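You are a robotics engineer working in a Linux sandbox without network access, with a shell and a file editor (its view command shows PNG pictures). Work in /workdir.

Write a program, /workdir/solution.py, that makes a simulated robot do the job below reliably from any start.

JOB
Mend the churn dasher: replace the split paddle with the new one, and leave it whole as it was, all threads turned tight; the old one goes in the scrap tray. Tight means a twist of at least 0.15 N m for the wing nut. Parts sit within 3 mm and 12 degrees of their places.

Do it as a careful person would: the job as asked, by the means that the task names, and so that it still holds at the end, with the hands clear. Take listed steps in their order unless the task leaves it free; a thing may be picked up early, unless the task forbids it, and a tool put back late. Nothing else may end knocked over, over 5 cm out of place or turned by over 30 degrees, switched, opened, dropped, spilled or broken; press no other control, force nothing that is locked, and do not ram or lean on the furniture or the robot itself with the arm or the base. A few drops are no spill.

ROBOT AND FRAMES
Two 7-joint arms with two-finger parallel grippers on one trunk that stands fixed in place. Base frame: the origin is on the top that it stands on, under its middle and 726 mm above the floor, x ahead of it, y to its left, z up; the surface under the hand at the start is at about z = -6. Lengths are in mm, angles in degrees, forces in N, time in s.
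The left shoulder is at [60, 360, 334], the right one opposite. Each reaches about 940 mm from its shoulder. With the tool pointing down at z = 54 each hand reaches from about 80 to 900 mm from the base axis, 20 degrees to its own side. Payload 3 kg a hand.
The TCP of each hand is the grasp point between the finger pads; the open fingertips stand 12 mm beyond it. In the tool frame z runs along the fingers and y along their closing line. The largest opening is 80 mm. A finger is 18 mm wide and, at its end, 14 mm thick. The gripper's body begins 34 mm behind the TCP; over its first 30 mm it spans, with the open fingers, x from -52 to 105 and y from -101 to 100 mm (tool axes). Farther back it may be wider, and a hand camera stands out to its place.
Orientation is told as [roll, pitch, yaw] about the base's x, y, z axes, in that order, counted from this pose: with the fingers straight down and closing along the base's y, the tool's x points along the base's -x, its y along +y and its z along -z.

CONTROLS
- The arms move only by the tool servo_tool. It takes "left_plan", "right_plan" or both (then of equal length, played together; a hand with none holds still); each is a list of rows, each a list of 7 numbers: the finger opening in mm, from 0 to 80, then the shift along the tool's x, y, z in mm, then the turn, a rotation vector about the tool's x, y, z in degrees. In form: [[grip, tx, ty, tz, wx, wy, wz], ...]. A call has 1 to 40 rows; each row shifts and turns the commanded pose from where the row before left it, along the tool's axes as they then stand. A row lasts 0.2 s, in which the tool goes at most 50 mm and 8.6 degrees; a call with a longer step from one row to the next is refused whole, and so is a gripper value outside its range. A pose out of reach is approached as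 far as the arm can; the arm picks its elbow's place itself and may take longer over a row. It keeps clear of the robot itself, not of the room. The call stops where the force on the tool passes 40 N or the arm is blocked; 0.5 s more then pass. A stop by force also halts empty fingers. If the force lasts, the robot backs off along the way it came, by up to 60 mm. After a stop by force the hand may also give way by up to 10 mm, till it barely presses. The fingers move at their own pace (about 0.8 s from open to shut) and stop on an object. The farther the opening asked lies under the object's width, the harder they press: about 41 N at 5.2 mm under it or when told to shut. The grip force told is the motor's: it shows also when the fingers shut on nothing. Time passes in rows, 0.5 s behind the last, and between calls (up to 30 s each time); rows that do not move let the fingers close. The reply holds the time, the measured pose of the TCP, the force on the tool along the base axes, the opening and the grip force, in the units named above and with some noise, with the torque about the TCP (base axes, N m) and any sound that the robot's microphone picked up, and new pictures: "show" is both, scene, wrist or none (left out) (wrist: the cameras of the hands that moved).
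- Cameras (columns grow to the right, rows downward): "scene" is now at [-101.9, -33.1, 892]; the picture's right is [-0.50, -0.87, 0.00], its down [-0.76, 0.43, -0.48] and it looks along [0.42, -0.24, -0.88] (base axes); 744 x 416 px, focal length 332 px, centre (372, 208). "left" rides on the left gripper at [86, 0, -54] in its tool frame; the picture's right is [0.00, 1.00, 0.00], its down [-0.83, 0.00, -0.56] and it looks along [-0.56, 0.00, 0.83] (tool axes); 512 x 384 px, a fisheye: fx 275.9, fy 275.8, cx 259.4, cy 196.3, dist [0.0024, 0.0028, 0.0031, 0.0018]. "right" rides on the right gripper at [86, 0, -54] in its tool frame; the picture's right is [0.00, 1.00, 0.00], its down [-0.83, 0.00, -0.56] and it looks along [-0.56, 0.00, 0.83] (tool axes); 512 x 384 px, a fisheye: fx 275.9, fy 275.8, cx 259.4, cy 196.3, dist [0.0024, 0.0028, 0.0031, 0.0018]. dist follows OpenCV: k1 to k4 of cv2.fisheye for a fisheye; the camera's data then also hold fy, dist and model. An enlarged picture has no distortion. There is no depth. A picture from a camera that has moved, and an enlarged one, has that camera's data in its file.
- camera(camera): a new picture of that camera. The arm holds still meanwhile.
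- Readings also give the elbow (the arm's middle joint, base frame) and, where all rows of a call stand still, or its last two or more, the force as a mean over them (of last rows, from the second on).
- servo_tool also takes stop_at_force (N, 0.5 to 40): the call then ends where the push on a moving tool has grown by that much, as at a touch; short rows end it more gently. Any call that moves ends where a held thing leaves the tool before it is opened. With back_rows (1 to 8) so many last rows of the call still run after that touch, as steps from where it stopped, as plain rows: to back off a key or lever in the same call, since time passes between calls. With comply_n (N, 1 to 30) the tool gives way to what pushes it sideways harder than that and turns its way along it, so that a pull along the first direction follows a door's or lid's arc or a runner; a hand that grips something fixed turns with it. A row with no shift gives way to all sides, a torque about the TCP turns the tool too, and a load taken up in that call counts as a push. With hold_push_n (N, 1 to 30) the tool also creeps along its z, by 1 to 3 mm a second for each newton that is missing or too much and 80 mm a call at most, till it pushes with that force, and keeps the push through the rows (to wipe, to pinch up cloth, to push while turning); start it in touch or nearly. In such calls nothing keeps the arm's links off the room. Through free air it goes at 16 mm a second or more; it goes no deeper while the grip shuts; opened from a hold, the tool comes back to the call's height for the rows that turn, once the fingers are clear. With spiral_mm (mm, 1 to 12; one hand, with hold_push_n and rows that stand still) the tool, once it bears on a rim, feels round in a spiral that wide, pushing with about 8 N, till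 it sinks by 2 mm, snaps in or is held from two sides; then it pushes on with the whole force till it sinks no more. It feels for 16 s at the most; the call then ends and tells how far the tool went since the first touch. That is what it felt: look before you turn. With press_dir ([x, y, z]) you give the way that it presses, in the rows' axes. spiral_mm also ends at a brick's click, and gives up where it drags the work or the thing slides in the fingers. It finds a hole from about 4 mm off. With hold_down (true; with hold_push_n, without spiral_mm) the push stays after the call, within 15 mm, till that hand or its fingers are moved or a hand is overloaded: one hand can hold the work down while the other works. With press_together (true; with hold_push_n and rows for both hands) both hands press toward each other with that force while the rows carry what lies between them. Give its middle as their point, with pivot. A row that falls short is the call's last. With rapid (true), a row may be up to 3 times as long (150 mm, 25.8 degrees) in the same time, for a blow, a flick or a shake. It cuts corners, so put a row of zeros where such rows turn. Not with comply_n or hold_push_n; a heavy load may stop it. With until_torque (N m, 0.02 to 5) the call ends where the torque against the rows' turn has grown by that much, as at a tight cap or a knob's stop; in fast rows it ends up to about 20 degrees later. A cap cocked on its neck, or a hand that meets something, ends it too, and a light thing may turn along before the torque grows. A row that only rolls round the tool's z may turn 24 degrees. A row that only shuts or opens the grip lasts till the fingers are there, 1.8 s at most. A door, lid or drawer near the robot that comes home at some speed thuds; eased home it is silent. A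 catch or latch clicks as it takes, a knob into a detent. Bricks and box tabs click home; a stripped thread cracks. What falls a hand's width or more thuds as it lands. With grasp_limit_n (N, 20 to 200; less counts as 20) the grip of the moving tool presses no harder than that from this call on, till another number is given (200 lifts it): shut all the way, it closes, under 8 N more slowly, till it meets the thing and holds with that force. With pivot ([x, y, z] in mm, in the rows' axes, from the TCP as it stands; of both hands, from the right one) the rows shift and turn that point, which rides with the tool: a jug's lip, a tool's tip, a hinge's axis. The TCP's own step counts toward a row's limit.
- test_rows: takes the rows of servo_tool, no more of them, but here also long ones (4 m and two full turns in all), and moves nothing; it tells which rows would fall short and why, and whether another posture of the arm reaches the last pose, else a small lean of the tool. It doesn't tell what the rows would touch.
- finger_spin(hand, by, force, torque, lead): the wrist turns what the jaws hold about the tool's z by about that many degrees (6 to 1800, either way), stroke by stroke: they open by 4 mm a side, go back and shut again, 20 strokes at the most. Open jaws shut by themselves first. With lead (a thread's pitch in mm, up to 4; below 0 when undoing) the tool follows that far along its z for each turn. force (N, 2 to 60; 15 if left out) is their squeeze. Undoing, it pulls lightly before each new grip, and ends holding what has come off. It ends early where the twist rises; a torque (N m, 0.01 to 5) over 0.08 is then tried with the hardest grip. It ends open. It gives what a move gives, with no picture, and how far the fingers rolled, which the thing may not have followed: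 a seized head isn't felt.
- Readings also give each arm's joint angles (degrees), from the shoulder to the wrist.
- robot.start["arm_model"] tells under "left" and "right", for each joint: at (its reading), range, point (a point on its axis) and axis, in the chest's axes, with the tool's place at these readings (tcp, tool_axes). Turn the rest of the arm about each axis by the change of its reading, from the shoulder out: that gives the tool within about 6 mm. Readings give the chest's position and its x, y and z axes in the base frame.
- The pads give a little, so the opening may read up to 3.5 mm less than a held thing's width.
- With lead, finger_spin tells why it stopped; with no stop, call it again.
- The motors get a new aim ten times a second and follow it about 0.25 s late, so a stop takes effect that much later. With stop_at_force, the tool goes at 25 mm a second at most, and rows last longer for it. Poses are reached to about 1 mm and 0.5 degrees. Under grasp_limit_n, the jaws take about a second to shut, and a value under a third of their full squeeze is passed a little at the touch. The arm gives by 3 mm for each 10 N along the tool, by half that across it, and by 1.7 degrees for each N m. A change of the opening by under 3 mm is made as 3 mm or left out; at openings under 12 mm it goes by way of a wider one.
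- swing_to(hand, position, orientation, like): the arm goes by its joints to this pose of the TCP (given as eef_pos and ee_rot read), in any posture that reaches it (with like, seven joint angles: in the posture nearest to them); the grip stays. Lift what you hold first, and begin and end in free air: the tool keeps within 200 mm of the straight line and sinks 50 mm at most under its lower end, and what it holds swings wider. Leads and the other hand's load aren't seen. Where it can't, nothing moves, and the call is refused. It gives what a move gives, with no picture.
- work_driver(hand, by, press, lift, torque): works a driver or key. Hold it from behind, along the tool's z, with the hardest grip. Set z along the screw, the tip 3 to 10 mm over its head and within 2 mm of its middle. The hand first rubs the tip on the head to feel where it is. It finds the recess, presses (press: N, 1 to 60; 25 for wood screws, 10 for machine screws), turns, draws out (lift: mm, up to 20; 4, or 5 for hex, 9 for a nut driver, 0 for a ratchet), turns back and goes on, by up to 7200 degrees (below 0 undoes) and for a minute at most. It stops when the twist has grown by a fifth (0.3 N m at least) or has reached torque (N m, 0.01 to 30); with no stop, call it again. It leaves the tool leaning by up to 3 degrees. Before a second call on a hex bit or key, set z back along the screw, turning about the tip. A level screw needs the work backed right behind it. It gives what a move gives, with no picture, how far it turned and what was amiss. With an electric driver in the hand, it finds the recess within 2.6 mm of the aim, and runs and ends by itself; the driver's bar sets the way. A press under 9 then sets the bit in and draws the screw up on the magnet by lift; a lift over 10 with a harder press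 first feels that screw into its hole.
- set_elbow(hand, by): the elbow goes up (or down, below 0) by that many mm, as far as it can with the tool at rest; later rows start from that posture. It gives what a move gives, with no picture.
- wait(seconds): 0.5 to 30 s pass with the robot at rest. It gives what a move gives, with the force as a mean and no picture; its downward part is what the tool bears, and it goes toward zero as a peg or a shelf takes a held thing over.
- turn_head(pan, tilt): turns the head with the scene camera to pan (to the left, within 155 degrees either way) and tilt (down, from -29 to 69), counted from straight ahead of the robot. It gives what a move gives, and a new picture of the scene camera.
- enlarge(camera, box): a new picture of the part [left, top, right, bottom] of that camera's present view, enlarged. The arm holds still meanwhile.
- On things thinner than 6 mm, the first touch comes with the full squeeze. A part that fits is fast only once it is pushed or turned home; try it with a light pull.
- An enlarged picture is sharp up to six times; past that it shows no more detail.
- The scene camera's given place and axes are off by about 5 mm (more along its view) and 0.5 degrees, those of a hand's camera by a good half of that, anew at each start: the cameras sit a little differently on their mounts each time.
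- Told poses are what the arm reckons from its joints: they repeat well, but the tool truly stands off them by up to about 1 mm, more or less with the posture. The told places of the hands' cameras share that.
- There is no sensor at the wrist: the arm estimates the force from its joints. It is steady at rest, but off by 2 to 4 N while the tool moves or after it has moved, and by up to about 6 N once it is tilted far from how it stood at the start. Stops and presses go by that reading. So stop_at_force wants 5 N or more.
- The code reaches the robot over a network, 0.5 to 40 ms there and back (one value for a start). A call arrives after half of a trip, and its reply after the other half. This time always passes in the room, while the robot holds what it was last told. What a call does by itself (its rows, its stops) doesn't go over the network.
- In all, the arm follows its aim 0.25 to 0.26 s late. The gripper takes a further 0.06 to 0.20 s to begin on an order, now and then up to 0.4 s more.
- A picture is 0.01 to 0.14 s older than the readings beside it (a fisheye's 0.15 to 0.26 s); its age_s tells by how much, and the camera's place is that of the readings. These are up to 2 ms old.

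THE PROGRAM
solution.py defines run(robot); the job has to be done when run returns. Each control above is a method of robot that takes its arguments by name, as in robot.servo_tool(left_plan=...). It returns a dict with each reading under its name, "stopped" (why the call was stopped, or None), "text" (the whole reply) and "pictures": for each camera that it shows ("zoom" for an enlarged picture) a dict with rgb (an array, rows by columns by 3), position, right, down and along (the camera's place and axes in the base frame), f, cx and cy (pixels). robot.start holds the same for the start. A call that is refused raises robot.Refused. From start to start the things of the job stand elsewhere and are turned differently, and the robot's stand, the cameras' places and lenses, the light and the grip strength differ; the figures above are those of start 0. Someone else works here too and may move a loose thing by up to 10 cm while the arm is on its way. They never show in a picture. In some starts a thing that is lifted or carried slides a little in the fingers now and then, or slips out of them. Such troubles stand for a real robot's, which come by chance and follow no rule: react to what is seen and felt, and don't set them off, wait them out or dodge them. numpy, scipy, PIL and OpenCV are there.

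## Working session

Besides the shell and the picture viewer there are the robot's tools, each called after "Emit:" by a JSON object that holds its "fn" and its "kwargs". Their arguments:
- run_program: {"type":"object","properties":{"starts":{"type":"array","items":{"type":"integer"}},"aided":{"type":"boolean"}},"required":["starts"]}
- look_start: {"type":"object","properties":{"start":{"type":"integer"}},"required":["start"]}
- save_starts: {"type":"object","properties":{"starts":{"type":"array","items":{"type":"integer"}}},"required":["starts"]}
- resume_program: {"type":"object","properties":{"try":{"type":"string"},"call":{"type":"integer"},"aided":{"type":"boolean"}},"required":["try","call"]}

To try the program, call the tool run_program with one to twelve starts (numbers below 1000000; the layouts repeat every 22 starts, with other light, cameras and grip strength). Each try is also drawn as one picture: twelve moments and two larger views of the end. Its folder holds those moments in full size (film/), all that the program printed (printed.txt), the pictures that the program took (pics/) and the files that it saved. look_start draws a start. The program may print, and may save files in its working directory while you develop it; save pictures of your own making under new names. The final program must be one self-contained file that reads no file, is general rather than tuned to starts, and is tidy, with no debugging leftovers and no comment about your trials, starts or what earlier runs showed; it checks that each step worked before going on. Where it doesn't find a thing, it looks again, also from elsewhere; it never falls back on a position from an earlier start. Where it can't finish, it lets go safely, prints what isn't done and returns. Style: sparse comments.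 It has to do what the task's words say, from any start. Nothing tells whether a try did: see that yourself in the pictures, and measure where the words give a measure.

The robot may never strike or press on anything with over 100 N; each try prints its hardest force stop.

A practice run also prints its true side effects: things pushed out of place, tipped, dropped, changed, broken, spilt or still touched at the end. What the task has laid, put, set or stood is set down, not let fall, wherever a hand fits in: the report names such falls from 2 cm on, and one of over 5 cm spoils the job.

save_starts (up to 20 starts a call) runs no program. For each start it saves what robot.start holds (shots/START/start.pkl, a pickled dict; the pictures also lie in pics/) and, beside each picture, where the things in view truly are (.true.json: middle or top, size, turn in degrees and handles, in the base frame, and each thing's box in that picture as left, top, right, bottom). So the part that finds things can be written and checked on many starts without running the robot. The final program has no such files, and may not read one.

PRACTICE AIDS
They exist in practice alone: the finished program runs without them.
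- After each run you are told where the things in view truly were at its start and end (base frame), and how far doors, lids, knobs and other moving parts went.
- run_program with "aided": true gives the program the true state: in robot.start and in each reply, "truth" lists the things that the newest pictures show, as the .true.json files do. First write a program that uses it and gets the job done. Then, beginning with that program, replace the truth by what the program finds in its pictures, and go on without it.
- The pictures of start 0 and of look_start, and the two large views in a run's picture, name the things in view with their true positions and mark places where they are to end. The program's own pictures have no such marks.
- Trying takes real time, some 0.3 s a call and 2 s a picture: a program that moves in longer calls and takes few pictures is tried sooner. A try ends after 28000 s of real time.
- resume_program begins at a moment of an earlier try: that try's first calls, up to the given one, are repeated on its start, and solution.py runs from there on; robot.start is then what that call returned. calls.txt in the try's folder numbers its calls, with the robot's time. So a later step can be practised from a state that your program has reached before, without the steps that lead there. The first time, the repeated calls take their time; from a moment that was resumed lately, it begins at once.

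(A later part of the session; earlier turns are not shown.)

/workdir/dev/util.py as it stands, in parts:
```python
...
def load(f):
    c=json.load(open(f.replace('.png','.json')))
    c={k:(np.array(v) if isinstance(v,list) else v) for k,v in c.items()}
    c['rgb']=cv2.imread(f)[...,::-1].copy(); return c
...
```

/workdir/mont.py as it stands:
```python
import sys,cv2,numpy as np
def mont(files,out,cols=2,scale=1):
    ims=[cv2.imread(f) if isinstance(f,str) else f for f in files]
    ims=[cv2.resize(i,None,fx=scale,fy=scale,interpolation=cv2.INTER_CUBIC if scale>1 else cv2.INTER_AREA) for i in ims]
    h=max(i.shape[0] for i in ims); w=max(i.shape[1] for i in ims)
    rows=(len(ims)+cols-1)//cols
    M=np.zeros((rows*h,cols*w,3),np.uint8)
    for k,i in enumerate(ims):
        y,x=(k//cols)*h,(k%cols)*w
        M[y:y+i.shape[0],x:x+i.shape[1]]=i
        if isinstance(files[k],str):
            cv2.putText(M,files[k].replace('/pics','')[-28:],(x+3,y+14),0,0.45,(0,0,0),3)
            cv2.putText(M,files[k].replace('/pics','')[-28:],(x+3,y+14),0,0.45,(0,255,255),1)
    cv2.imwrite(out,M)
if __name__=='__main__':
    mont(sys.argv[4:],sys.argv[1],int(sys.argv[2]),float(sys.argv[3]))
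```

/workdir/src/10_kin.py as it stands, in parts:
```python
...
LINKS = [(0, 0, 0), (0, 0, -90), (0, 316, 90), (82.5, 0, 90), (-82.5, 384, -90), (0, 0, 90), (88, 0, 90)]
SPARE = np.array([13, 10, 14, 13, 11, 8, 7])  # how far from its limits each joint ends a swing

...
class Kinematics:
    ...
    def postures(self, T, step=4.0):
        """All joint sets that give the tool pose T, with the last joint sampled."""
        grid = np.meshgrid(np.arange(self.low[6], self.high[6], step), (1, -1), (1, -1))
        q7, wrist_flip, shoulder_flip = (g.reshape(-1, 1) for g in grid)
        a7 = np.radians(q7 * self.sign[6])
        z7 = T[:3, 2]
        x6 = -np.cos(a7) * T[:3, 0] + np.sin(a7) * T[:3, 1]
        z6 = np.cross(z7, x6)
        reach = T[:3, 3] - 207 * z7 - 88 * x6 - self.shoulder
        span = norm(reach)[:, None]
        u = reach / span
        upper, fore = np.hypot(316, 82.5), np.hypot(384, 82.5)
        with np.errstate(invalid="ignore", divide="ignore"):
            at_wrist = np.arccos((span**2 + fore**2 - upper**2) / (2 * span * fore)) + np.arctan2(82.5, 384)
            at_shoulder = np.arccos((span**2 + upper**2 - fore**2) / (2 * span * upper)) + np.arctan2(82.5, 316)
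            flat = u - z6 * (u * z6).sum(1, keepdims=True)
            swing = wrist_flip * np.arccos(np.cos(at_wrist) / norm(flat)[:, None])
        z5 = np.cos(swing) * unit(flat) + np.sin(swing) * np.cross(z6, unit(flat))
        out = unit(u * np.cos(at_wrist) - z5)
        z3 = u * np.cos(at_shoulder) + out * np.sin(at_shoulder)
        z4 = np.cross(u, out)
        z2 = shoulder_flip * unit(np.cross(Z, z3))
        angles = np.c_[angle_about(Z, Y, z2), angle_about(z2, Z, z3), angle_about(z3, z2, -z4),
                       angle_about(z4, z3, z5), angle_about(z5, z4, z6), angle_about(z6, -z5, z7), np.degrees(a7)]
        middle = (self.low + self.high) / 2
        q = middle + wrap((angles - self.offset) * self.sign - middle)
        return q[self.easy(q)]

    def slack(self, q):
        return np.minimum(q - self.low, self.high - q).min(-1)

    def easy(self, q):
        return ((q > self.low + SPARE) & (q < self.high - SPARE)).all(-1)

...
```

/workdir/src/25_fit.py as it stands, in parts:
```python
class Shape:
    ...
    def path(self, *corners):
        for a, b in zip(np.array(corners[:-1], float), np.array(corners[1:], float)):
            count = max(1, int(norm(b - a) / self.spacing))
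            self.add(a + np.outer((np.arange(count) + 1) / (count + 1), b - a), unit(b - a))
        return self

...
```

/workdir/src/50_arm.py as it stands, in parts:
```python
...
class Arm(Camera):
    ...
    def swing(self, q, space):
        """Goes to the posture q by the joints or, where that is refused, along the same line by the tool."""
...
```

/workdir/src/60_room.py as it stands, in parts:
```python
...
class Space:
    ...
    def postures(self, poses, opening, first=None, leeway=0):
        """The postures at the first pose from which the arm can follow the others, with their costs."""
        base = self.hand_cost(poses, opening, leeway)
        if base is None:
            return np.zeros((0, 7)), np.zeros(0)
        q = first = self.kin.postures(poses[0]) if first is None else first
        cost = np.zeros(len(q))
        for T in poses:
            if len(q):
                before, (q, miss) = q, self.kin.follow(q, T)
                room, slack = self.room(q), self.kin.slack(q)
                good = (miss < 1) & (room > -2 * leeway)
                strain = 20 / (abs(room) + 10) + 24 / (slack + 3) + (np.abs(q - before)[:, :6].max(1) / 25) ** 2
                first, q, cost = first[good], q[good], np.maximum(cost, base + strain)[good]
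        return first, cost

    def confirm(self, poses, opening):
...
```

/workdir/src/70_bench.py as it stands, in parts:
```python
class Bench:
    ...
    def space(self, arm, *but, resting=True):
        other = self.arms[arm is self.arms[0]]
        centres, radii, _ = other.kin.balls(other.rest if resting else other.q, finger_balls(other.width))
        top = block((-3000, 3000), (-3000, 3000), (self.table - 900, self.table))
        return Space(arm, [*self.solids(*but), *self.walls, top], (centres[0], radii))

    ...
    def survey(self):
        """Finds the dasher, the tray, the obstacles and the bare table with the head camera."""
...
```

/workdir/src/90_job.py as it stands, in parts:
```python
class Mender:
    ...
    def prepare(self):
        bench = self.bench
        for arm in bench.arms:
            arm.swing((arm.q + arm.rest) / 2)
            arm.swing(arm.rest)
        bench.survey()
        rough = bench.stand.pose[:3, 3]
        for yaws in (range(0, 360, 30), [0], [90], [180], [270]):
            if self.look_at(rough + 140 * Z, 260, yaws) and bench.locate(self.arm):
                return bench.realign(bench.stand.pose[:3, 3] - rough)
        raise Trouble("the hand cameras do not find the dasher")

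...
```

```bash
cd /workdir && cat src/20_cam.py src/25_fit.py src/30_shapes.py src/35_spot.py; cat dev/sim.py dev/devlog.py dev/util.py dev/configs.py dev/ed.py
```

```text
class View:
    """A picture with its camera. fix corrects the camera's told place, in the camera's own frame."""

    def __init__(self, picture, fix=np.eye(4)):
        axes = np.array([picture["right"], picture["down"], picture["along"]], float).T
        self.T = frame(picture["position"], Rotation.from_matrix(axes).as_matrix()) @ fix
        self.rgb = np.ascontiguousarray(picture["rgb"], dtype=np.float32)
        self.f = np.array([picture["f"], picture.get("fy", picture["f"])])
        self.centre = np.array([picture["cx"], picture["cy"]]) - 0.5
        self.dist = picture.get("dist")
        self.size = np.array(self.rgb.shape[1::-1])

    @property
    def eye(self):
        return self.T[:3, 3]

    def bend(self, angle):
        return angle * np.polyval([*self.dist[::-1], 1], angle**2)

    def pixels(self, points):
        local = apply(inverse(self.T), points)
        if self.dist is None:
            return self.centre + self.f * local[..., :2] / np.maximum(local[..., 2:], 1)
        angle = np.arctan2(norm(local[..., :2]), local[..., 2])
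        return self.centre + self.f * unit(local[..., :2]) * self.bend(angle)[..., None]

    def inside(self, pixels, border=1):
        return ((pixels >= border) & (pixels <= self.size - 1 - border)).all(-1)

    def sample(self, pixels, image=None):
        pixels = np.clip(pixels, -9, 9999).astype(np.float32)
        return cv2.remap(self.rgb if image is None else image, pixels, None, cv2.INTER_LINEAR,
                         borderMode=cv2.BORDER_REPLICATE)

    def rays(self, pixels):
        flat = (np.asarray(pixels, float) - self.centre) / self.f
        angle = np.arctan(norm(flat))
        if self.dist is not None:
            angles = np.linspace(0, 1.5, 300)
            angle = np.interp(norm(flat), self.bend(angles), angles)
        local = np.concatenate([unit(flat) * np.sin(angle)[..., None], np.cos(angle)[..., None]], -1)
        return local @ self.T[:3, :3].T

    def on_level(self, pixels, z):
        rays = self.rays(pixels)
        return self.eye + rays * (z - self.eye[2]) / np.minimum(rays[..., 2:], -1e-3)
class Shape:
    """The edges that a thing shows in a picture, and the solids that fill it."""

    def __init__(self, solids=(), spacing=1.5):
        self.solids, self.spacing = list(solids), spacing
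        self.points, self.tangents, self.barrels = np.zeros((0, 3)), np.zeros((0, 3)), []

    def add(self, points, tangents):
        self.points = np.vstack([self.points, points])
        self.tangents = np.vstack([self.tangents, np.broadcast_to(tangents, points.shape)])
        return self

    def path(self, *corners):
        for a, b in zip(np.array(corners[:-1], float), np.array(corners[1:], float)):
            count = max(1, int(norm(b - a) / self.spacing))
            self.add(a + np.outer((np.arange(count) + 1) / (count + 1), b - a), unit(b - a))
        return self

    def circle(self, radius, z, T=np.eye(4)):
        a = np.linspace(0, 2 * np.pi, max(20, int(2 * np.pi * radius / self.spacing)), endpoint=False)
        ring = np.c_[np.cos(a), np.sin(a), 0 * a]
        return self.add(apply(T, radius * ring + z * Z), np.cross(Z, ring) @ T[:3, :3].T)

    def barrel(self, radius, low, high):
        self.barrels.append((np.eye(4), radius, low, high))
        return self

    def join(self, other, T=np.eye(4)):
        self.solids += placed(T, other.solids)
        self.barrels += [(T @ own, *rest) for own, *rest in other.barrels]
        return self.add(apply(T, other.points), other.tangents @ T[:3, :3].T)

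    def seen(self, view, T, blockers=()):
        """The unhidden edge points and their tangents, in the shape's own frame."""
        eye = apply(inverse(T), view.eye)
        outline = Shape(spacing=self.spacing).add(self.points, self.tangents)
        for own, radius, low, high in self.barrels:
            toward = apply(inverse(own), eye) * (1, 1, 0)
            if norm(toward) > 1.5 * radius:
                for side in (1, -1):
                    rim = turn(Z, side * np.degrees(np.arccos(radius / norm(toward)))) @ unit(toward) * radius
                    outline.path(*apply(own, [rim + low * Z, rim + high * Z]))
        rays = unit(eye - outline.points)
        keep = view.inside(view.pixels(apply(T, outline.points)), 4) & (norm(np.cross(rays, outline.tangents)) > 0.3)
        points, tangents = outline.points[keep], outline.tangents[keep]
        probes = points[:, None] + rays[keep, None] * np.geomspace(0.8, 120, 28)[:, None]
        free = distance(probes, self.solids + placed(inverse(T), blockers)).min(1, initial=1) > -0.05
        return points[free], tangents[free]


def edge_profiles(view, pixels, normals, reach, step):
    """Along each normal: the offsets tried, how clear an edge lies at each, and its exact offset."""
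    offsets = np.arange(-np.ceil(reach / step) - 2, np.ceil(reach / step) + 3) * step
    blur = max(0.8, step)
    image = cv2.GaussianBlur(view.rgb, (0, 0), blur)
    line = pixels[:, None] + offsets[:, None] * normals[:, None]
    along = 2 * blur * normals[:, None, ::-1] * (1, -1)
    before, middle, after = (view.sample(line + k * along, image) for k in (-1, 0, 1))
    rise = norm(np.gradient(before + middle + after, axis=1)) * blur / (3 * step)
    skew = norm(after - before) / 4
    left, right = np.roll(rise, 1, 1), np.roll(rise, -1, 1)
    peak = (rise > left) & (rise >= right) & (rise > 1.8 * skew)
    peak[:, [0, -1]] = False
    exact = offsets + step * peak * (right - left) / (2 * np.maximum(2 * rise - left - right, 1e-6))
    return offsets, peak * rise**2 / (rise**2 + 6.0**2), exact


def moved(T, pivot, twist):
    R = turn(twist[3:], 1)
    return frame(pivot + twist[:3] - R @ pivot, R) @ T


def freedom(slides=(), turns=()):
    """The ways in which a fit may move a shape: each vector as long as the search, in mm or degrees."""
    return np.array([np.r_[v, 0, 0, 0] for v in slides] + [np.r_[0, 0, 0, w] for w in turns], float)


def fit(view, shape, T, ways, blockers=(), rough=False):
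    """Lays the shape's edges on the picture's. Returns the pose and the share of edges that match."""
    rng = np.random.default_rng(0)

    def measure():
        world = apply(T, points)
        pivot, pixels = world.mean(0), view.pixels(world)
        normals = unit(view.pixels(apply(T, points + 0.1 * tangents)) - pixels)[:, ::-1] * (1, -1)
        flow = [view.pixels(apply(moved(T, pivot, way / 100), points)) - pixels for way in ways]
        return pivot, pixels, normals, 100 * (np.array(flow) * normals).sum(-1).T

    wander = np.inf
    for _ in range(2 if rough else 4):
        points, tangents = shape.seen(view, T, blockers)
        if len(points) < 16:
            return T, 0.0
        pivot, pixels, normals, J = measure()
        _, effect, modes = np.linalg.svd(J / np.sqrt(len(J)), full_matrices=False)
        extent = np.minimum(1 if wander == np.inf else 0.7, wander / np.maximum(effect, 1e-6))
        modes = modes * extent[:, None]
        gain = J @ modes.T
        width = max(1.0, (effect * extent).max() / 7)
        offsets, clear, _ = edge_profiles(view, pixels, normals, norm(gain).max() * 1.5 + 2 * width, width / 2)
        table = ndimage.grey_dilation(clear, structure=-(np.arange(-3, 4)[None] / 4) ** 2)
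        table[:, [0, -1]] = 0
        trials = rng.uniform(-1, 1, (400 * len(ways), len(ways)))
        for spread in (0.2, 0.1, 0.05, 0.02):
            bins = np.clip(np.rint((trials @ gain.T - offsets[0]) / (width / 2)), 0, len(offsets) - 1).astype(int)
            worth = table[np.arange(len(J)), bins].mean(1) - 0.005 * (trials**2).sum(1)
            best = trials[np.argsort(-worth)[:20]]
            trials = np.vstack([best, np.repeat(best, 20, 0) + rng.normal(0, spread, (400, len(ways)))])
        T = moved(T, pivot, best[0] @ modes @ ways)
        wander = 2.5 * width
        if width == 1.0:
            break
    points, tangents = shape.seen(view, T, blockers)
    if len(points) < 16:
        return T, 0.0
    for width in (2.5, 2.0, 1.5, 1.5):
        pivot, pixels, normals, J = measure()
        _, clear, exact = edge_profiles(view, pixels, normals, 3 * width, 0.5)
        trust = clear * np.exp(-0.5 * (exact / width) ** 2)
        weight, miss = trust.max(1), exact[np.arange(len(J)), trust.argmax(1)]
        change = np.linalg.solve((J.T * weight) @ J + np.eye(len(ways)), J.T @ (weight * miss))
        T = moved(T, pivot, change @ ways)
    return T, float(weight.mean())




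def best_fit(view, shape, starts, ways, blockers=()):
    rough = sorted((fit(view, shape, T, ways, blockers, True) for T in starts), key=lambda found: -found[1])
    return max((fit(view, shape, T, ways * 0.6, blockers) for T, _ in rough[:3]), key=lambda found: found[1])
def finger_shape(opening):
    shape = Shape(spacing=0.8)
    outlines = [((8.7, 9.35, -5), (8.7, 9.35, 7)), ((8.7, 14.25, -5), (8.7, 14.2, 7)),
                ((6.5, 1, 11.45), (6.5, 12, 11.75)), ((-8.7, 0.5, -5.3), (-8.7, 7, -5.45)),
                ((-8, -0.4, -5.7), (-3, -0.4, -5.7)), ((-8, 7.95, -5.7), (8, 7.95, -5.7)),
                ((9, 17.6, -9), (10, 23.95, -20))]
    for side in (1, -1):
        for outline in outlines:
            shape.path(*[(x, side * (opening / 2 + y), z) for x, y, z in outline])
    return shape.join(Shape(spacing=3).path((17.4, -24, -35), (17.4, 24, -35)))


def hand_solids(opening):
    solids = [block((-19, 19), (-102, 102), (-95, -34))]
    for side in (1, -1):
        for x, y, z in ((9.5, (0.2, 15), (-7, 12.5)), (10, (7, 21), (-17, -5)), (11, (10, 26), (-35, -15))):
            solids.append(block((-x, x), side * (opening / 2 + np.array(y)), z))
    return solids


def paddle_shape():
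    shape = Shape([block((-46, 46), (-4, 4), (0, 36)), block((-9.9, 9.9), (-9.9, 9.9), (0, 36))], 2.0)
    quarter = [(0, 9.9), (9.9, 9.9), (9.9, 4), (46, 4), (46, 0)]
    for sx in (1, -1):
        for sy in (1, -1):
            for z in (0, 36):
                shape.path(*[(sx * x, sy * y, z) for x, y in quarter])
                shape.join(Shape(spacing=1).path((0, sy * 4.45, z), (sx * 4.45, sy * 4.45, z), (sx * 4.45, 0, z)))
                shape.join(Shape(spacing=1).path((sx * 46, 0, z), (sx * 46, sy * 4, z)))
            for x, y in quarter[1::2]:
                shape.path((sx * x, sy * y, 0), (sx * x, sy * y, 36))
            shape.circle(5, 4, frame((sx * 29, 0, 18), turn(X, 90 * sy)))
    return shape


def ring_shape(radius, bore, height, bevel=0.6):
    shape = Shape([drum(radius - bevel, (0, height)), drum(radius, (bevel, height - bevel))])
    for face, edge in ((0, bevel), (height, height - bevel)):
        shape.circle(radius, edge).circle(radius - bevel, face).circle(bore + bevel, face)
    return shape.barrel(radius, bevel, height - bevel)


def nut_shape():
    shape = ring_shape(8.0, 3.35, 12)
    for sx in (1, -1):
        for y in (1.5, -1.5):
            for line in (((8.3, 3.3), (18.3, 9.8)), ((14.8, 19.1), (7.6, 12.4))):
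                shape.path(*[(sx * x, y, z) for x, z in line])
        shape.path((sx * 19.1, 0, 11.5), (sx * 19.1, 0, 17.5))
        shape.solids.append(block((-7, 6.5), (-1.5, 1.5), (-3.4, 3.4), frame((sx * 12, 0, 11.3), turn(Y, -39 * sx))))
    return shape


def tip_shape():
    shape = Shape([drum(2.8, (161, TIP - 1.7)), drum(2, (161, TIP))], 0.5)
    return shape.circle(2, TIP).circle(3, TIP - 1.7).barrel(2.85, 165, TIP - 2)


def shaft_shape():
    shape = Shape([block((-4, 4), (-4, 4), (80, 161.4))]).join(tip_shape())
    for x in (4, -4):
        for y in (4, -4):
            shape.join(Shape(spacing=3).path((x, y, 82), (x, y, 161)))
    return shape


def stand_shape():
    shape = Shape([block((-86, 86), (-50, 50), (0, 13)), block((-108, 108), (-16, 16), (0, 13)), drum(56, (0, 69)),
                   block((0, 137), (-24, 24), (10, 54)), drum(11, (69, 80))], 5.0)
    return shape.circle(55, 70).circle(52.5, 70).join(shaft_shape())


def tray_shape():
    shape = Shape([block((-80, 80), (-55, 55), (0, 4))], 4.0)
    for side in (1, -1):
        for x, y in ((80, 55), (77, 52)):
            shape.path((side * x, -42, 35), (side * x, 42, 35)).path((-67, side * y, 35), (67, side * y, 35))
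        shape.solids += [block((side * 77, side * 80), (-55, 55), (0, 35)),
                         block((-80, 80), (side * 52, side * 55), (0, 35))]
    return shape


BOARD = frame((0, -95, 0), turn(X, 61))
LEAFLET = [block((-225, 225), (-10, 315), (-25, 15), BOARD), block((-225, 225), (-95, 110), (0, 15)),
           block((-225, 225), (30, 110), (0, 240))]


def lattice(xs, ys, z):
    return [(x, y, z) for x in xs for y in ys]


class Overview:
    """A whole picture, with each pixel's colour taken relative to the table's."""

    def __init__(self, view, table, solids, balls, near):
        self.view, self.table, self.near = view, table, near
        self.grid = np.dstack(np.meshgrid(*map(np.arange, view.size)))
        self.ground = view.on_level(self.grid, table)[..., :2]
        self.free = ~self.covered(solids, balls)
        far = norm(self.ground - near)[self.free]
        colours = np.log(cv2.GaussianBlur(view.rgb, (0, 0), 0.7) + 4)
        red, green, blue = np.moveaxis(colours - np.median(colours[self.free][far <= np.quantile(far, 0.3)], 0), 2, 0)
        self.light, self.pale, self.green = green, blue - red, green - red

    def covered(self, solids, balls=()):
        rays = self.view.rays(self.grid[2::4, 2::4]).astype(np.float32)
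        hit, depth = np.zeros(rays.shape[:2], bool), np.full(rays.shape[:2], 25.0)
        for _ in range(40):
            gap = distance(self.view.eye + rays * depth[..., None], solids)
            hit |= gap < 2 + depth / 100
            depth += np.clip(gap, 4, 300)
        for centre, radius in zip(*balls):
            span = norm(centre - self.view.eye)
            if span > radius + 20:
                hit |= rays @ (centre - self.view.eye) > np.sqrt(span**2 - (1.15 * radius) ** 2)
        return cv2.resize(np.uint8(hit), self.view.size, interpolation=cv2.INTER_NEAREST) > 0

    def match(self, evidence, on, off):
        """The pose on the table that best puts the marks on onto the evidence and the marks off beside it."""
        spots = self.ground[(evidence > 0) & self.free & (norm(self.ground) < 1200)]
        if len(spots) < 50:
            return None, 0.0
        marks = np.vstack([on, off])
        weights = np.r_[np.full(len(on), 0.5 / len(on)), np.full(len(off), -0.5 / len(off))]
        evidence = cv2.GaussianBlur(np.float32(np.clip(evidence, -1, 1) * self.free), (0, 0), 1.5)
        rng, scale = np.random.default_rng(0), np.array([marks[:, 0].max(), marks[:, 0].max(), 1.5])
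        trials = np.c_[rng.choice(spots, 30000), rng.uniform(0, 7, 30000)] + rng.normal(0, scale / 2, (30000, 3))
        for spread in (0.15, 0.1, 0.06, 0.03, 0.015, 0.01):
            flat = (marks[:, 0] + 1j * marks[:, 1]) * np.exp(1j * trials[:, 2:]) + trials[:, :1] + 1j * trials[:, 1:2]
            pixels = self.view.pixels(np.dstack([flat.real, flat.imag, 0 * flat.real + marks[:, 2] + self.table]))
            worth = (self.view.sample(pixels, evidence) * self.view.inside(pixels)) @ weights
            best = trials[np.argsort(-worth)[:int(1000 * spread)]]
            trials = np.vstack([best, np.resize(best, (4000, 3)) + rng.normal(0, spread * scale, (4000, 3))])
        return frame((*best[0, :2], self.table), turn(Z, np.degrees(best[0, 2]))), worth.max()

    def tray(self):
        xs, ys = np.linspace(-70, 70, 6), np.linspace(-46, 46, 5)
        return self.match(5 * (self.pale - 0.65), lattice(xs, ys, 33),
                          lattice(xs, (-68, 68), 33) + lattice((-93, 93), ys, 33))

    def leaflet(self):
        paper = ndimage.minimum_filter(self.light + np.minimum(self.pale, 0.4), 3)
        gutters = lattice((-195, -105, 0, 105, 195), (20, 110, 240), 0) + lattice((40, 110, 180), (285,), 0)
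        drawings = lattice((-150, -50, 50, 150), (200,), 0) + lattice((50, 150), (55, 70), 0)
        around = lattice(np.linspace(-190, 190, 5), (-15,), 0) + lattice((-228, 228), (10, 60, 120, 180), 0)
        return self.match(3 * (paper - 0.4), apply(BOARD, gutters), apply(BOARD, drawings + around))

    def wall_votes(self):
        """Points on the table's level, and whether each shows the wall's colour."""
        keep = (self.free & (norm(self.ground) < 1100))[::5, ::5]
        return self.ground[::5, ::5][keep], ((self.green > 0.09) & (self.green > 0.58 * self.pale))[::5, ::5][keep]

    def bare(self):
        groove = ndimage.black_tophat(self.light, 7) > 0.16
        return self.free & (abs(self.light) < 0.6) & (abs(self.pale) < 0.2) & (abs(self.green) < 0.09) & ~groove

    def specks(self, strength, size):
        """The middles of patches, about size mm across, that stand out by their strength; the clearest first."""
        span = size * self.view.f[0] / (self.view.eye[2] - self.table)
        standing = ndimage.white_tophat(np.maximum(strength, 0), int(50 * span / size))
        weight = np.clip(standing - 0.8, 0, 2) * self.free * (norm(self.ground) < 1350)
        labels, count = ndimage.label(ndimage.distance_transform_edt(weight == 0) < span / 6)
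        index = np.arange(1, count + 1)
        middles = np.reshape(ndimage.center_of_mass(weight > 0, labels, index), (-1, 2))[:, ::-1]
        sizes = [max(s.stop - s.start for s in box) for box in ndimage.find_objects(labels)]
        worth = np.minimum(ndimage.sum(weight, labels, index), span**2 / 10)
        worth /= 1 + (norm(self.view.on_level(middles, self.table)[:, :2] - self.near) / 350) ** 2
        return [middles[i] for i in np.argsort(-worth) if 0.3 < sizes[i] / span < 2.6]

    def wood(self):
        return np.minimum(self.light / 0.35, 1 + self.green / 0.03) - np.maximum(self.pale - 0.08, 0) / 0.08

    def dark(self):
        return -self.light / 0.35

    def white(self):
        return np.minimum(self.light / 0.3, self.pale / 0.13)

    def brass(self):
        return -self.pale / 0.18

    def steel(self):
        return np.maximum(abs(self.light - ndimage.uniform_filter(self.light, 31)) / 0.2, self.pale / 0.1)


def wall_solids(points, votes):
    """The half of the room that lies beyond the wall, if one is in view."""
    best, solids = 150, []
    for yaw in range(0, 360, 2):
        depth = points @ turn(Z, yaw)[:2, 0]
        order = np.argsort(-depth)
        tally = np.cumsum(np.where(votes[order], 1, -1)) * (depth[order] > 100)
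        if tally.max() > best:
            best, start = tally.max(), depth[order][tally.argmax()] - 30
            solids = [block((start, 3000), (-3000, 3000), (-800, 2000), frame(R=turn(Z, yaw)))]
    return solids
# offline dry run of the planner on surveyed worlds
from util import *
src(globals())
class R: pass
def world(d,move=None):
    D=pickle.load(open(d+'/survey.pkl','rb')); r=R(); r.start=start(0); b=Bench(r)
    P=D['poses']
    if len(P)==9: b.leaflets=[P[2]]; P=P[:2]+P[3:]
    else: b.leaflets=D['leaflets']
    for t,p in zip(b.things,P): t.pose=p
    b.walls,b.spots=D['walls'],D['spots']
    for a in b.arms: a.q=a.rest.copy()
    off=np.r_[D['truth']['split paddle']['centre'][:2],0]-b.stand.pose[:3,3]
    for t in b.things: t.pose=shifted(t.pose,off)
    b.choose_rests()
    return b
def travel(b,arm,q,extra):
    other=b.arms[arm is b.arms[0]]; n=''
    if np.abs(other.q-other.rest).max()>5:
        n='r%d'%len(Route(b.space(other,resting=False),other.q,other.rest,finger_balls(50)).postures()); other.q=other.rest
    p=Route(b.space(arm),arm.q,q,extra).postures(); L=np.abs(np.diff([arm.q]+p,axis=0)).max(1).sum(); arm.q=q
    return '%s%d/%d'%(n and n+'+',len(p),L)
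def carry(b,part,targets,out):
    for _ in range(5):
        p=Planner(b,part).toward(targets)
        a=travel(b,p.arm,p.pick,finger_balls(p.grasp.opening)); part.pose=None
        if part in b.stack: b.stack.remove(part)
        c=travel(b,p.arm,p.place,finger_balls(p.grasp.width)+load_balls(part,inverse(p.grasp.T))); part.pose=p.target
        out.append('%s %s%d %.0f (%s %s)'%(part.name[:5],p.arm.name[0],np.degrees(np.arccos(-p.grasp.T[2,2])).round(),p.cost,a,c))
        if any(p.target is t for _,t in targets): return
def dry(d):
    t0=time.time(); b=world(d); out=[str([int(a.rest[0]) for a in b.arms])]
    try:
        p=Planner(b,b.nut).at_nut(); b.nut.pose=p.source
        while b.stack: part=b.stack[-1]; carry(b,part,b.in_tray(part) if part is b.old else b.parking(part),out)
        for part in b.whole:
            carry(b,part,[(0,b.stand.pose@part.seat@T) for T in part.turns],out); b.stack.append(part)
    except (Trouble,Setback) as e: out.append('FAIL '+str(e))
    print(d.split('start')[1],'%.0fs'%(time.time()-t0),' | '.join(out),flush=True)
if __name__=='__main__':
    for n in sys.argv[1:]: dry(sorted(glob.glob(f'../runs/*_start{n}/survey.pkl'))[-1][:-11])


def log(*a):
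    print("%6.1f" % SPY.get("t", 0), "#%d" % SPY.get("n", 0), *[np.round(x, 2) if isinstance(x, (float, np.floating, np.ndarray)) else x for x in a], file=LOG, flush=True)
    if a[0] in ("SETBACK", "TROUBLE", "DUMP") and SPY.get("dumped") != SPY.get("n"):
        dump()


def dump():
    import pickle, sys
    SPY["dumped"] = SPY.get("n")
    f = sys._getframe(1)
    while f and not isinstance(f.f_locals.get("self", f.f_locals.get("mender")), Mender):
        f = f.f_back
    if f is None:
        return
    class P(pickle.Pickler):
        def persistent_id(self, o):
            if isinstance(o, Spy):
                return "None"
            if callable(o) and getattr(o, "__module__", 0) == dump.__module__ and hasattr(o, "__qualname__"):
                return o.__qualname__
    try:
        with open("state%d.pkl" % SPY.get("n", 0), "wb") as out:
            P(out).dump(f.f_locals.get("self", f.f_locals.get("mender")))
    except Exception as e:
        log("no dump", e)


class Spy:
    def __init__(self, robot):
        self.robot, self.start, self.Refused = robot, robot.start, robot.Refused

    def __getattr__(self, name):
        def call(**kw):
            SPY["n"] = SPY.get("n", 0) + 1
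            try:
                r = getattr(self.robot, name)(**kw)
            except self.Refused as e:
                log("REFUSED", name, str(e)[:200])
                raise
            SPY["t"] = r.get("t", SPY.get("t", 0))
            if r.get("stopped") and "as much as was asked" not in r["stopped"]:
                log("STOP", name, r["stopped"][:160])
            for line in r["text"].splitlines():
                if "sound" in line or "heard" in line:
                    log("SOUND", line)
            if name == "enlarge":
                log("   truth", *["%s %s %s;" % (t["name"][:7], t.get("centre"), t.get("yaw", t.get("turn"))) for t in r.get("truth") or [] if t["name"] != "leaflet"])
            return r
        return call


LOG, SPY, _run = open("log.txt", "w"), {}, run
np.set_printoptions(suppress=True, linewidth=200)


def run(robot):
    import time
    try:
        _run(Spy(robot))
    finally:
        log("cpu", time.process_time())


_fit = fit


def fit(view, shape, T, ways, blockers=(), rough=False):
    import pickle, sys
    out = _fit(view, shape, T, ways, blockers, rough)
    if not rough:
        with open("fits.pkl", "ab") as f:
            pickle.dump(dict(n=SPY.get("n"), t=SPY.get("t"), cam=view.T, shape=shape.__dict__, T=T, ways=ways, blockers=blockers, out=out, by=sys._getframe(1).f_code.co_name), f)
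    return out
import json,pickle,glob,os,sys,time
import numpy as np,cv2
sys.path.insert(0,'/workdir')
from mont import mont
def load(f):
    c=json.load(open(f.replace('.png','.json')))
    c={k:(np.array(v) if isinstance(v,list) else v) for k,v in c.items()}
    c['rgb']=cv2.imread(f)[...,::-1].copy(); return c
def start(i): return pickle.load(open(f'/workdir/shots/{i}/start.pkl','rb'))
def truth(i):
    t=json.load(open(f'/workdir/shots/{i}/pics/000_scene.true.json'))['things']
    d={o['name']:o for o in t}; d['new']=t[0]; return d
def src(g):
    for f in sorted(glob.glob('/workdir/src/*.py')): exec(compile(open(f).read(),f,'exec'),g)
np.set_printoptions(suppress=True,linewidth=200)
def overlay(g,view,items,im=None):
    im=np.uint8(view.rgb[...,::-1]).copy() if im is None else im
    for it in items:
        shape,T=it[:2]
        p,_=shape.seen(view,T,it[2] if len(it)>2 else ())
        for u in view.pixels(g['apply'](T,p)): cv2.circle(im,tuple(int(round(x*8)) for x in u),7,(0,0,255),-1,cv2.LINE_AA,3)
    return im
def resid(g,view,shape,T,blockers=(),width=3):
    p,t=shape.seen(view,T,blockers); px=view.pixels(g['apply'](T,p)); n=g['unit'](view.pixels(g['apply'](T,p+.1*t))-px)[:,::-1]*(1,-1)
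    _,c,e=g['edge_profiles'](view,px,n,3*width,.5); tr=c*np.exp(-.5*(e/width)**2)
    return p,px,n,tr.max(1),e[np.arange(len(p)),tr.argmax(1)]
def log(*a): print(*[np.round(x,2) if isinstance(x,(float,np.floating,np.ndarray)) else x for x in a])

def state(run,n,g):
    class U(pickle.Unpickler):
        def persistent_load(self,name): return eval(name,g)
    return U(open('/workdir/runs/%s/state%s.pkl'%(run,n),'rb')).load()
from util import *
import re
def config(i):
    d={}
    for f in glob.glob(f'../shots/{i}/pics/*.true.json'):
        for o in json.load(open(f))['things']:
            c=o.get('centre') or o.get('top'); k=o['name']
            if k=='paddle' and c[2]<50: k='new'
            d[k]=(round(c[0]),round(c[1]),round(o.get('yaw',o.get('turn',0))))
    return dict(das=d.get('split paddle') or d.get('wing nut'),new=d.get('new'),tray=d.get('scrap tray') or d.get('dash scrap'),leaf=d.get('leaflet'))
def configs():
    C=[]
    for i in sorted(int(os.path.basename(d)) for d in glob.glob('../shots/*')):
        c=config(i)
        for o in C:
            if o['n'][0]%22==i%22 and all(c[k] is None or o[k] is None or np.abs(np.subtract(c[k],o[k])).max()<8 for k in c):
                o['n'].append(i); o.update({k:v for k,v in c.items() if v}); break
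        else: C.append(dict(c,n=[i]))
    return sorted(C,key=lambda c:c['n'][0]%22)
if __name__=='__main__':
    for c in configs(): print(c['n'][0]%22,*[str(v).replace(' ','') for v in c.values()])
def sub(p,*pairs):
    p='/workdir/src/'+p+'.py'; s=open(p).read()
    for a,b in pairs:
        assert s.count(a)==1,(p,a,s.count(a))
        s=s.replace(a,b)
    open(p,'w').write(s)
def between(p,a,b,new):
    p='/workdir/src/'+p+'.py'; s=open(p).read(); i=s.index(a); j=s.index(b,i) if b else len(s)
    open(p,'w').write(s[:i]+new+s[j:])
```

```bash
cd /workdir/dev && python3 configs.py; ls ../runs | tail -30; cat ../shots/11/pics/000_scene.true.json | head -80
```

```text
0 (147,-93,-40) (309,-261,-102) (531,-424,-14) (522,-99,-34) [0,110,132,154]
1 (328,351,-128) (47,131,-125) (63,-138,-122) (479,60,-108) [1,111,133,155]
2 (110,-88,-39) (246,-361,55) (452,-523,-14) (536,-160,-40) [2,112,134,156]
3 (124,-107,-41) (265,-57,109) (543,-389,-32) (569,-18,-53) [3,113,135,157]
4 (353,399,-128) (361,248,119) (235,138,-100) (510,74,-114) [4,158]
4 (424,407,-128) (431,257,119) (306,147,-100) (580,82,-114) [114,136]
5 (242,121,-94) (182,-57,-147) (300,-348,-110) (538,-223,-102) [5,115,137,159]
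6 (97,-97,-45) (203,-280,-110) (442,-383,-28) (429,-21,-31) [6,116,138]
7 (275,367,-93) (178,185,-130) (150,-114,-80) (563,97,-85) [7,117,139]
8 (106,-96,-43) (321,-140,-66) (499,-526,-31) (457,3,-30) [8,118]
8 (242,414,-88) (363,231,-111) (216,-168,-76) (560,235,-75) [140]
9 (287,274,-97) (173,37,43) (116,-168,-113) (560,-64,-107) [9,119,141]
10 (459,405,-133) (517,257,113) (279,184,-112) (593,-7,-122) [10]
10 (388,403,-133) (447,255,113) (208,182,-112) (523,-9,-122) [120,142]
11 (216,132,-88) (91,45,-80) (369,-310,-97) (602,-92,-92) [11,121,143]
12 (225,198,-96) (336,155,98) (172,-199,-82) None [12,100,144]
12 (235,298,-96) (346,255,98) (183,-99,-82) (625,139,-99) [122]
13 (217,105,-94) (165,-151,-105) (307,-303,-62) (576,-124,-80) [13,101,123,145]
14 (390,406,-132) (243,283,-131) (116,102,-133) (465,112,-129) [14,102,124,146]
15 (123,-79,-38) (271,-135,110) (514,-271,-38) (566,-16,-50) [15,103,125,147]
16 (228,152,-87) (152,-28,108) (252,-398,-117) (566,59,-74) [16,104,126,148]
17 (124,-99,-39) (285,-162,124) (547,-372,-53) (552,10,-39) [17,105,127,149]
18 (115,-87,-40) (329,-366,109) (526,-427,-47) (517,-64,-58) [18,106,128,150]
19 (267,168,-93) (84,-81,107) (259,-421,-128) (597,28,-96) [19,151]
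19 (271,268,-93) (89,19,107) (264,-321,-128) (602,128,-96) [107,129]
20 (258,163,-94) (218,-118,-70) (354,-336,-63) (556,38,-81) [20,108,130,152]
21 (70,-153,88) (107,36,-8) (216,279,85) None [21,109,131,153]
017_start42
021_start0
022_start0
023_start0
024_start14
025_start0
026_start0
027_start0
028_start0
029_start0
030_start1
030_start2
030_start3
030_start4
031_start10
031_start2
031_start4
031_start5
031_start6
031_start7
031_start8
031_start9
032_start12
032_start13
032_start15
032_start16
032_start17
032_start18
032_start19
032_start20
{"time_s": 0.0, "things": [{"name": "paddle", "centre": [91.0, 45.0, 14.0], "size": [92.0, 20.0, 36.0], "yaw": -80.0, "tilt": 0, "foot_top_z": [-4.0, 32.0], "box": [322, 265, 357, 283]}, {"name": "spacer", "centre": [216.0, 132.0, 118.0], "size": [24.0, 24.0, 14.0], "yaw": -88.0, "tilt": 0, "foot_top_z": [111.0, 125.0]}, {"name": "paddle", "centre": [216.0, 132.0, 143.0], "size": [92.0, 20.0, 36.0], "yaw": 2.0, "tilt": 0, "foot_top_z": [125.0, 161.0], "box": [284, 199, 296, 240]}, {"name": "brass collar", "centre": [216.0, 132.0, 165.0], "size": [24.0, 24.0, 8.0], "yaw": -88.0, "tilt": 0, "foot_top_z": [161.0, 169.0], "box": [282, 211, 293, 221]}, {"name": "wing nut", "centre": [216.0, 132.0, 179.0], "size": [38.0, 16.0, 20.0], "yaw": -88.0, "tilt": 0, "foot_top_z": [169.0, 189.0], "box": [277, 210, 294, 218]}, {"name": "split paddle", "centre": [216.0, 132.0, 94.0], "size": [92.0, 20.0, 36.0], "yaw": -88.0, "tilt": 0, "foot_top_z": [76.0, 112.0], "box": [274, 218, 314, 234]}, {"name": "dash scrap", "top": [369.0, -310.0, 0.0], "size": [154.0, 104.0], "yaw": -97.0}, {"name": "leaflet", "centre": [602.0, -92.0, 128.0], "size": [420.0, 193.0, 265.0], "yaw": -92.0, "tilt": 0, "foot_top_z": [-4.0, 261.0], "box": [266, 21, 426, 147]}]}
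```

```bash
cd /workdir && python3 - <<'E'
import sys; sys.path.insert(0,'dev'); from ed import *
sub('10_kin',("return q[self.easy(q)]","return q[self.slack(q) > 5]"),
 ("# how far from its limits each joint ends a swing","# nearer to a joint's limit than this, a swing may end in another posture"))
sub('60_room',("        return first, cost\n","        return first, cost + 3 * ~self.kin.easy(first)\n"))
sub('90_job',("""            arm.swing((arm.q + arm.rest) / 2)
            arm.swing(arm.rest)
""","""            for q in ((arm.q + arm.rest) / 2, arm.rest):
                arm.swing(q, bench.space(arm, resting=False))
"""))
E
cd dev; python3 - <<'E'
from util import *
D=pickle.load(open(sorted(glob.glob('../runs/*_start33/survey.pkl'))[-1],'rb'))
print(D.keys()); 
for p in D['poses']: print(None if p is None else (p[:3,3].round(), np.degrees(np.arctan2(p[1,0],p[0,0])).round()))
for p in D['leaflets']: print(p[:3,3].round(), np.degrees(np.arctan2(p[1,0],p[0,0])).round())
print(D['walls'],len(D['spots']))
print(sorted(int(f.split('start')[1].split('/')[0]) for f in glob.glob('../runs/*/survey.pkl')))
E
```

```text
dict_keys(['poses', 'walls', 'spots', 'truth'])
(array([215., 123.,   0.]), np.float64(-88.0))
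(array([ 353., -310.,    0.]), np.float64(84.0))
(array([597., -98.,   0.]), np.float64(-90.0))
(array([215., 123.,  80.]), np.float64(-88.0))
(array([91., 36.,  0.]), np.float64(100.0))
(array([215., 123., 116.]), np.float64(-88.0))
(array([215., 123., 130.]), np.float64(2.0))
(array([215., 123., 166.]), np.float64(-88.0))
(array([215., 123., 174.]), np.float64(-88.0))Traceback (most recent call last):
  File "<stdin>", line 5, in <module>
KeyError: 'leaflets'
```

Emit:
{"fn": "look_start", "kwargs": {"start": 11}}

```text
t: 0.0
left_eef_pos: [464.6, 323.7, 377.4]
left_ee_rot: [0.0, 0.0, 0.0]
left_force: [0.0, 0.0, 0.1]
left_moment: [0.01, 0.01, 0.0]
left_grip_width: 80.0
left_grasp_force: 0.1
left_joint angles: [0.4, -26.9, 4.2, 139.0, 2.0, 67.8, 3.4]
left_elbow: [-8.9, 354.0, 653.0]
right_eef_pos: [610.0, -183.5, 388.1]
right_ee_rot: [0.0, 0.0, 0.0]
right_force: [0.0, 0.0, 0.0]
right_moment: [-0.01, 0.0, 0.0]
right_grip_width: 80.0
right_grasp_force: 0.1
right_joint angles: [12.5, 3.2, 5.4, 106.2, -0.3, 70.6, 18.0]
right_elbow: [156.1, -331.1, 645.0]
chest position: [0.1, 0.1, 334.1]
chest axes: [[1.0, 0.0, 0.0], [0.0, 1.0, 0.0], [0.0, 0.0, 1.0]]
head pan, tilt: [-11.4, 67.7]
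pictures: runs/033_start11/pics/000_scene.png, runs/033_start11/pics/000_right.png, runs/033_start11/pics/000_left.png
```

View /workdir/runs/033_start11/pics/000_scene.png

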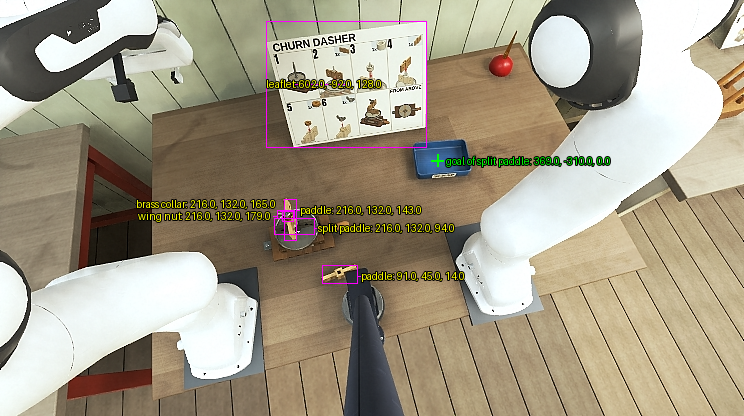

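View /workdir/runs/033_start11/pics/000_right.png

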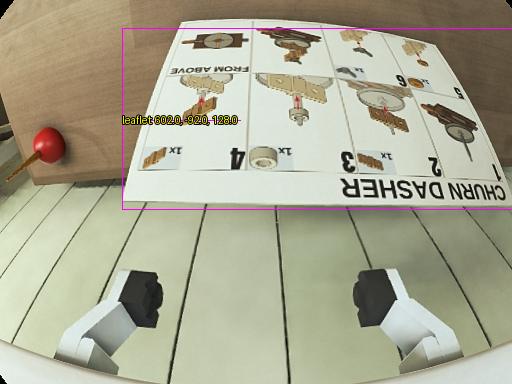

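```bash
cd /workdir/dev; cat why.py; ls ../runs/*/survey.pkl | tr '\n' ' '
```

```text
from util import *
src(globals())
def why(run,n,name):
    m=state(run,n,globals()); b=m.bench; part=[t for t in b.things if name in t.name][0]
    print('==',run,part.name,part.pose[:3,3].round(),part.pose[2,:3].round(2),round(heading(part.pose[:3,2])),'table',round(b.table,1))
    P=Planner(b,part)
    for k,(g,f) in enumerate(product(part.grasps,part.flips)):
        poses=b.way_in(part,part.pose@f,g.take)
        if poses[-1][2,2]>-0.45 or abs(poses[-1][2,1])>0.4: continue
        out=[]
        for arm in b.arms:
            sp=P.spaces[arm]
            balls=np.array(LINK_BALLS[-1]+finger_balls(g.opening),float)
            gaps=sp.gaps(np.array([apply(T,balls[:,:3]) for T in poses]),balls[:,3]).min(0); nb=len(LINK_BALLS[-1])
            q=arm.kin.postures(poses[-1])
            out.append('body %.1f fingers %.1f ik %d room %s ok %d'%(gaps[:nb].min(),gaps[nb:].min(),len(q),len(q) and sp.room(q).max().round(),len(sp.postures(poses,g.opening)[0])))
        print(g.T[:3,3].round(),round(np.degrees(np.arccos(-g.T[2,2]))),' | '.join(out))
    return m,b,part,P
if __name__=='__main__':
    a=sys.argv[1:]
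    for i in range(0,len(a),3): why(*a[i:i+3])
../runs/015_start22/survey.pkl ../runs/015_start43/survey.pkl ../runs/016_start23/survey.pkl ../runs/016_start24/survey.pkl ../runs/016_start25/survey.pkl ../runs/016_start26/survey.pkl ../runs/016_start27/survey.pkl ../runs/016_start28/survey.pkl ../runs/016_start29/survey.pkl ../runs/016_start30/survey.pkl ../runs/016_start31/survey.pkl ../runs/016_start32/survey.pkl ../runs/017_start33/survey.pkl ../runs/017_start34/survey.pkl ../runs/017_start35/survey.pkl ../runs/017_start36/survey.pkl ../runs/017_start37/survey.pkl ../runs/017_start38/survey.pkl ../runs/017_start39/survey.pkl ../runs/017_start40/survey.pkl ../runs/017_start41/survey.pkl ../runs/017_start42/survey.pkl 
```

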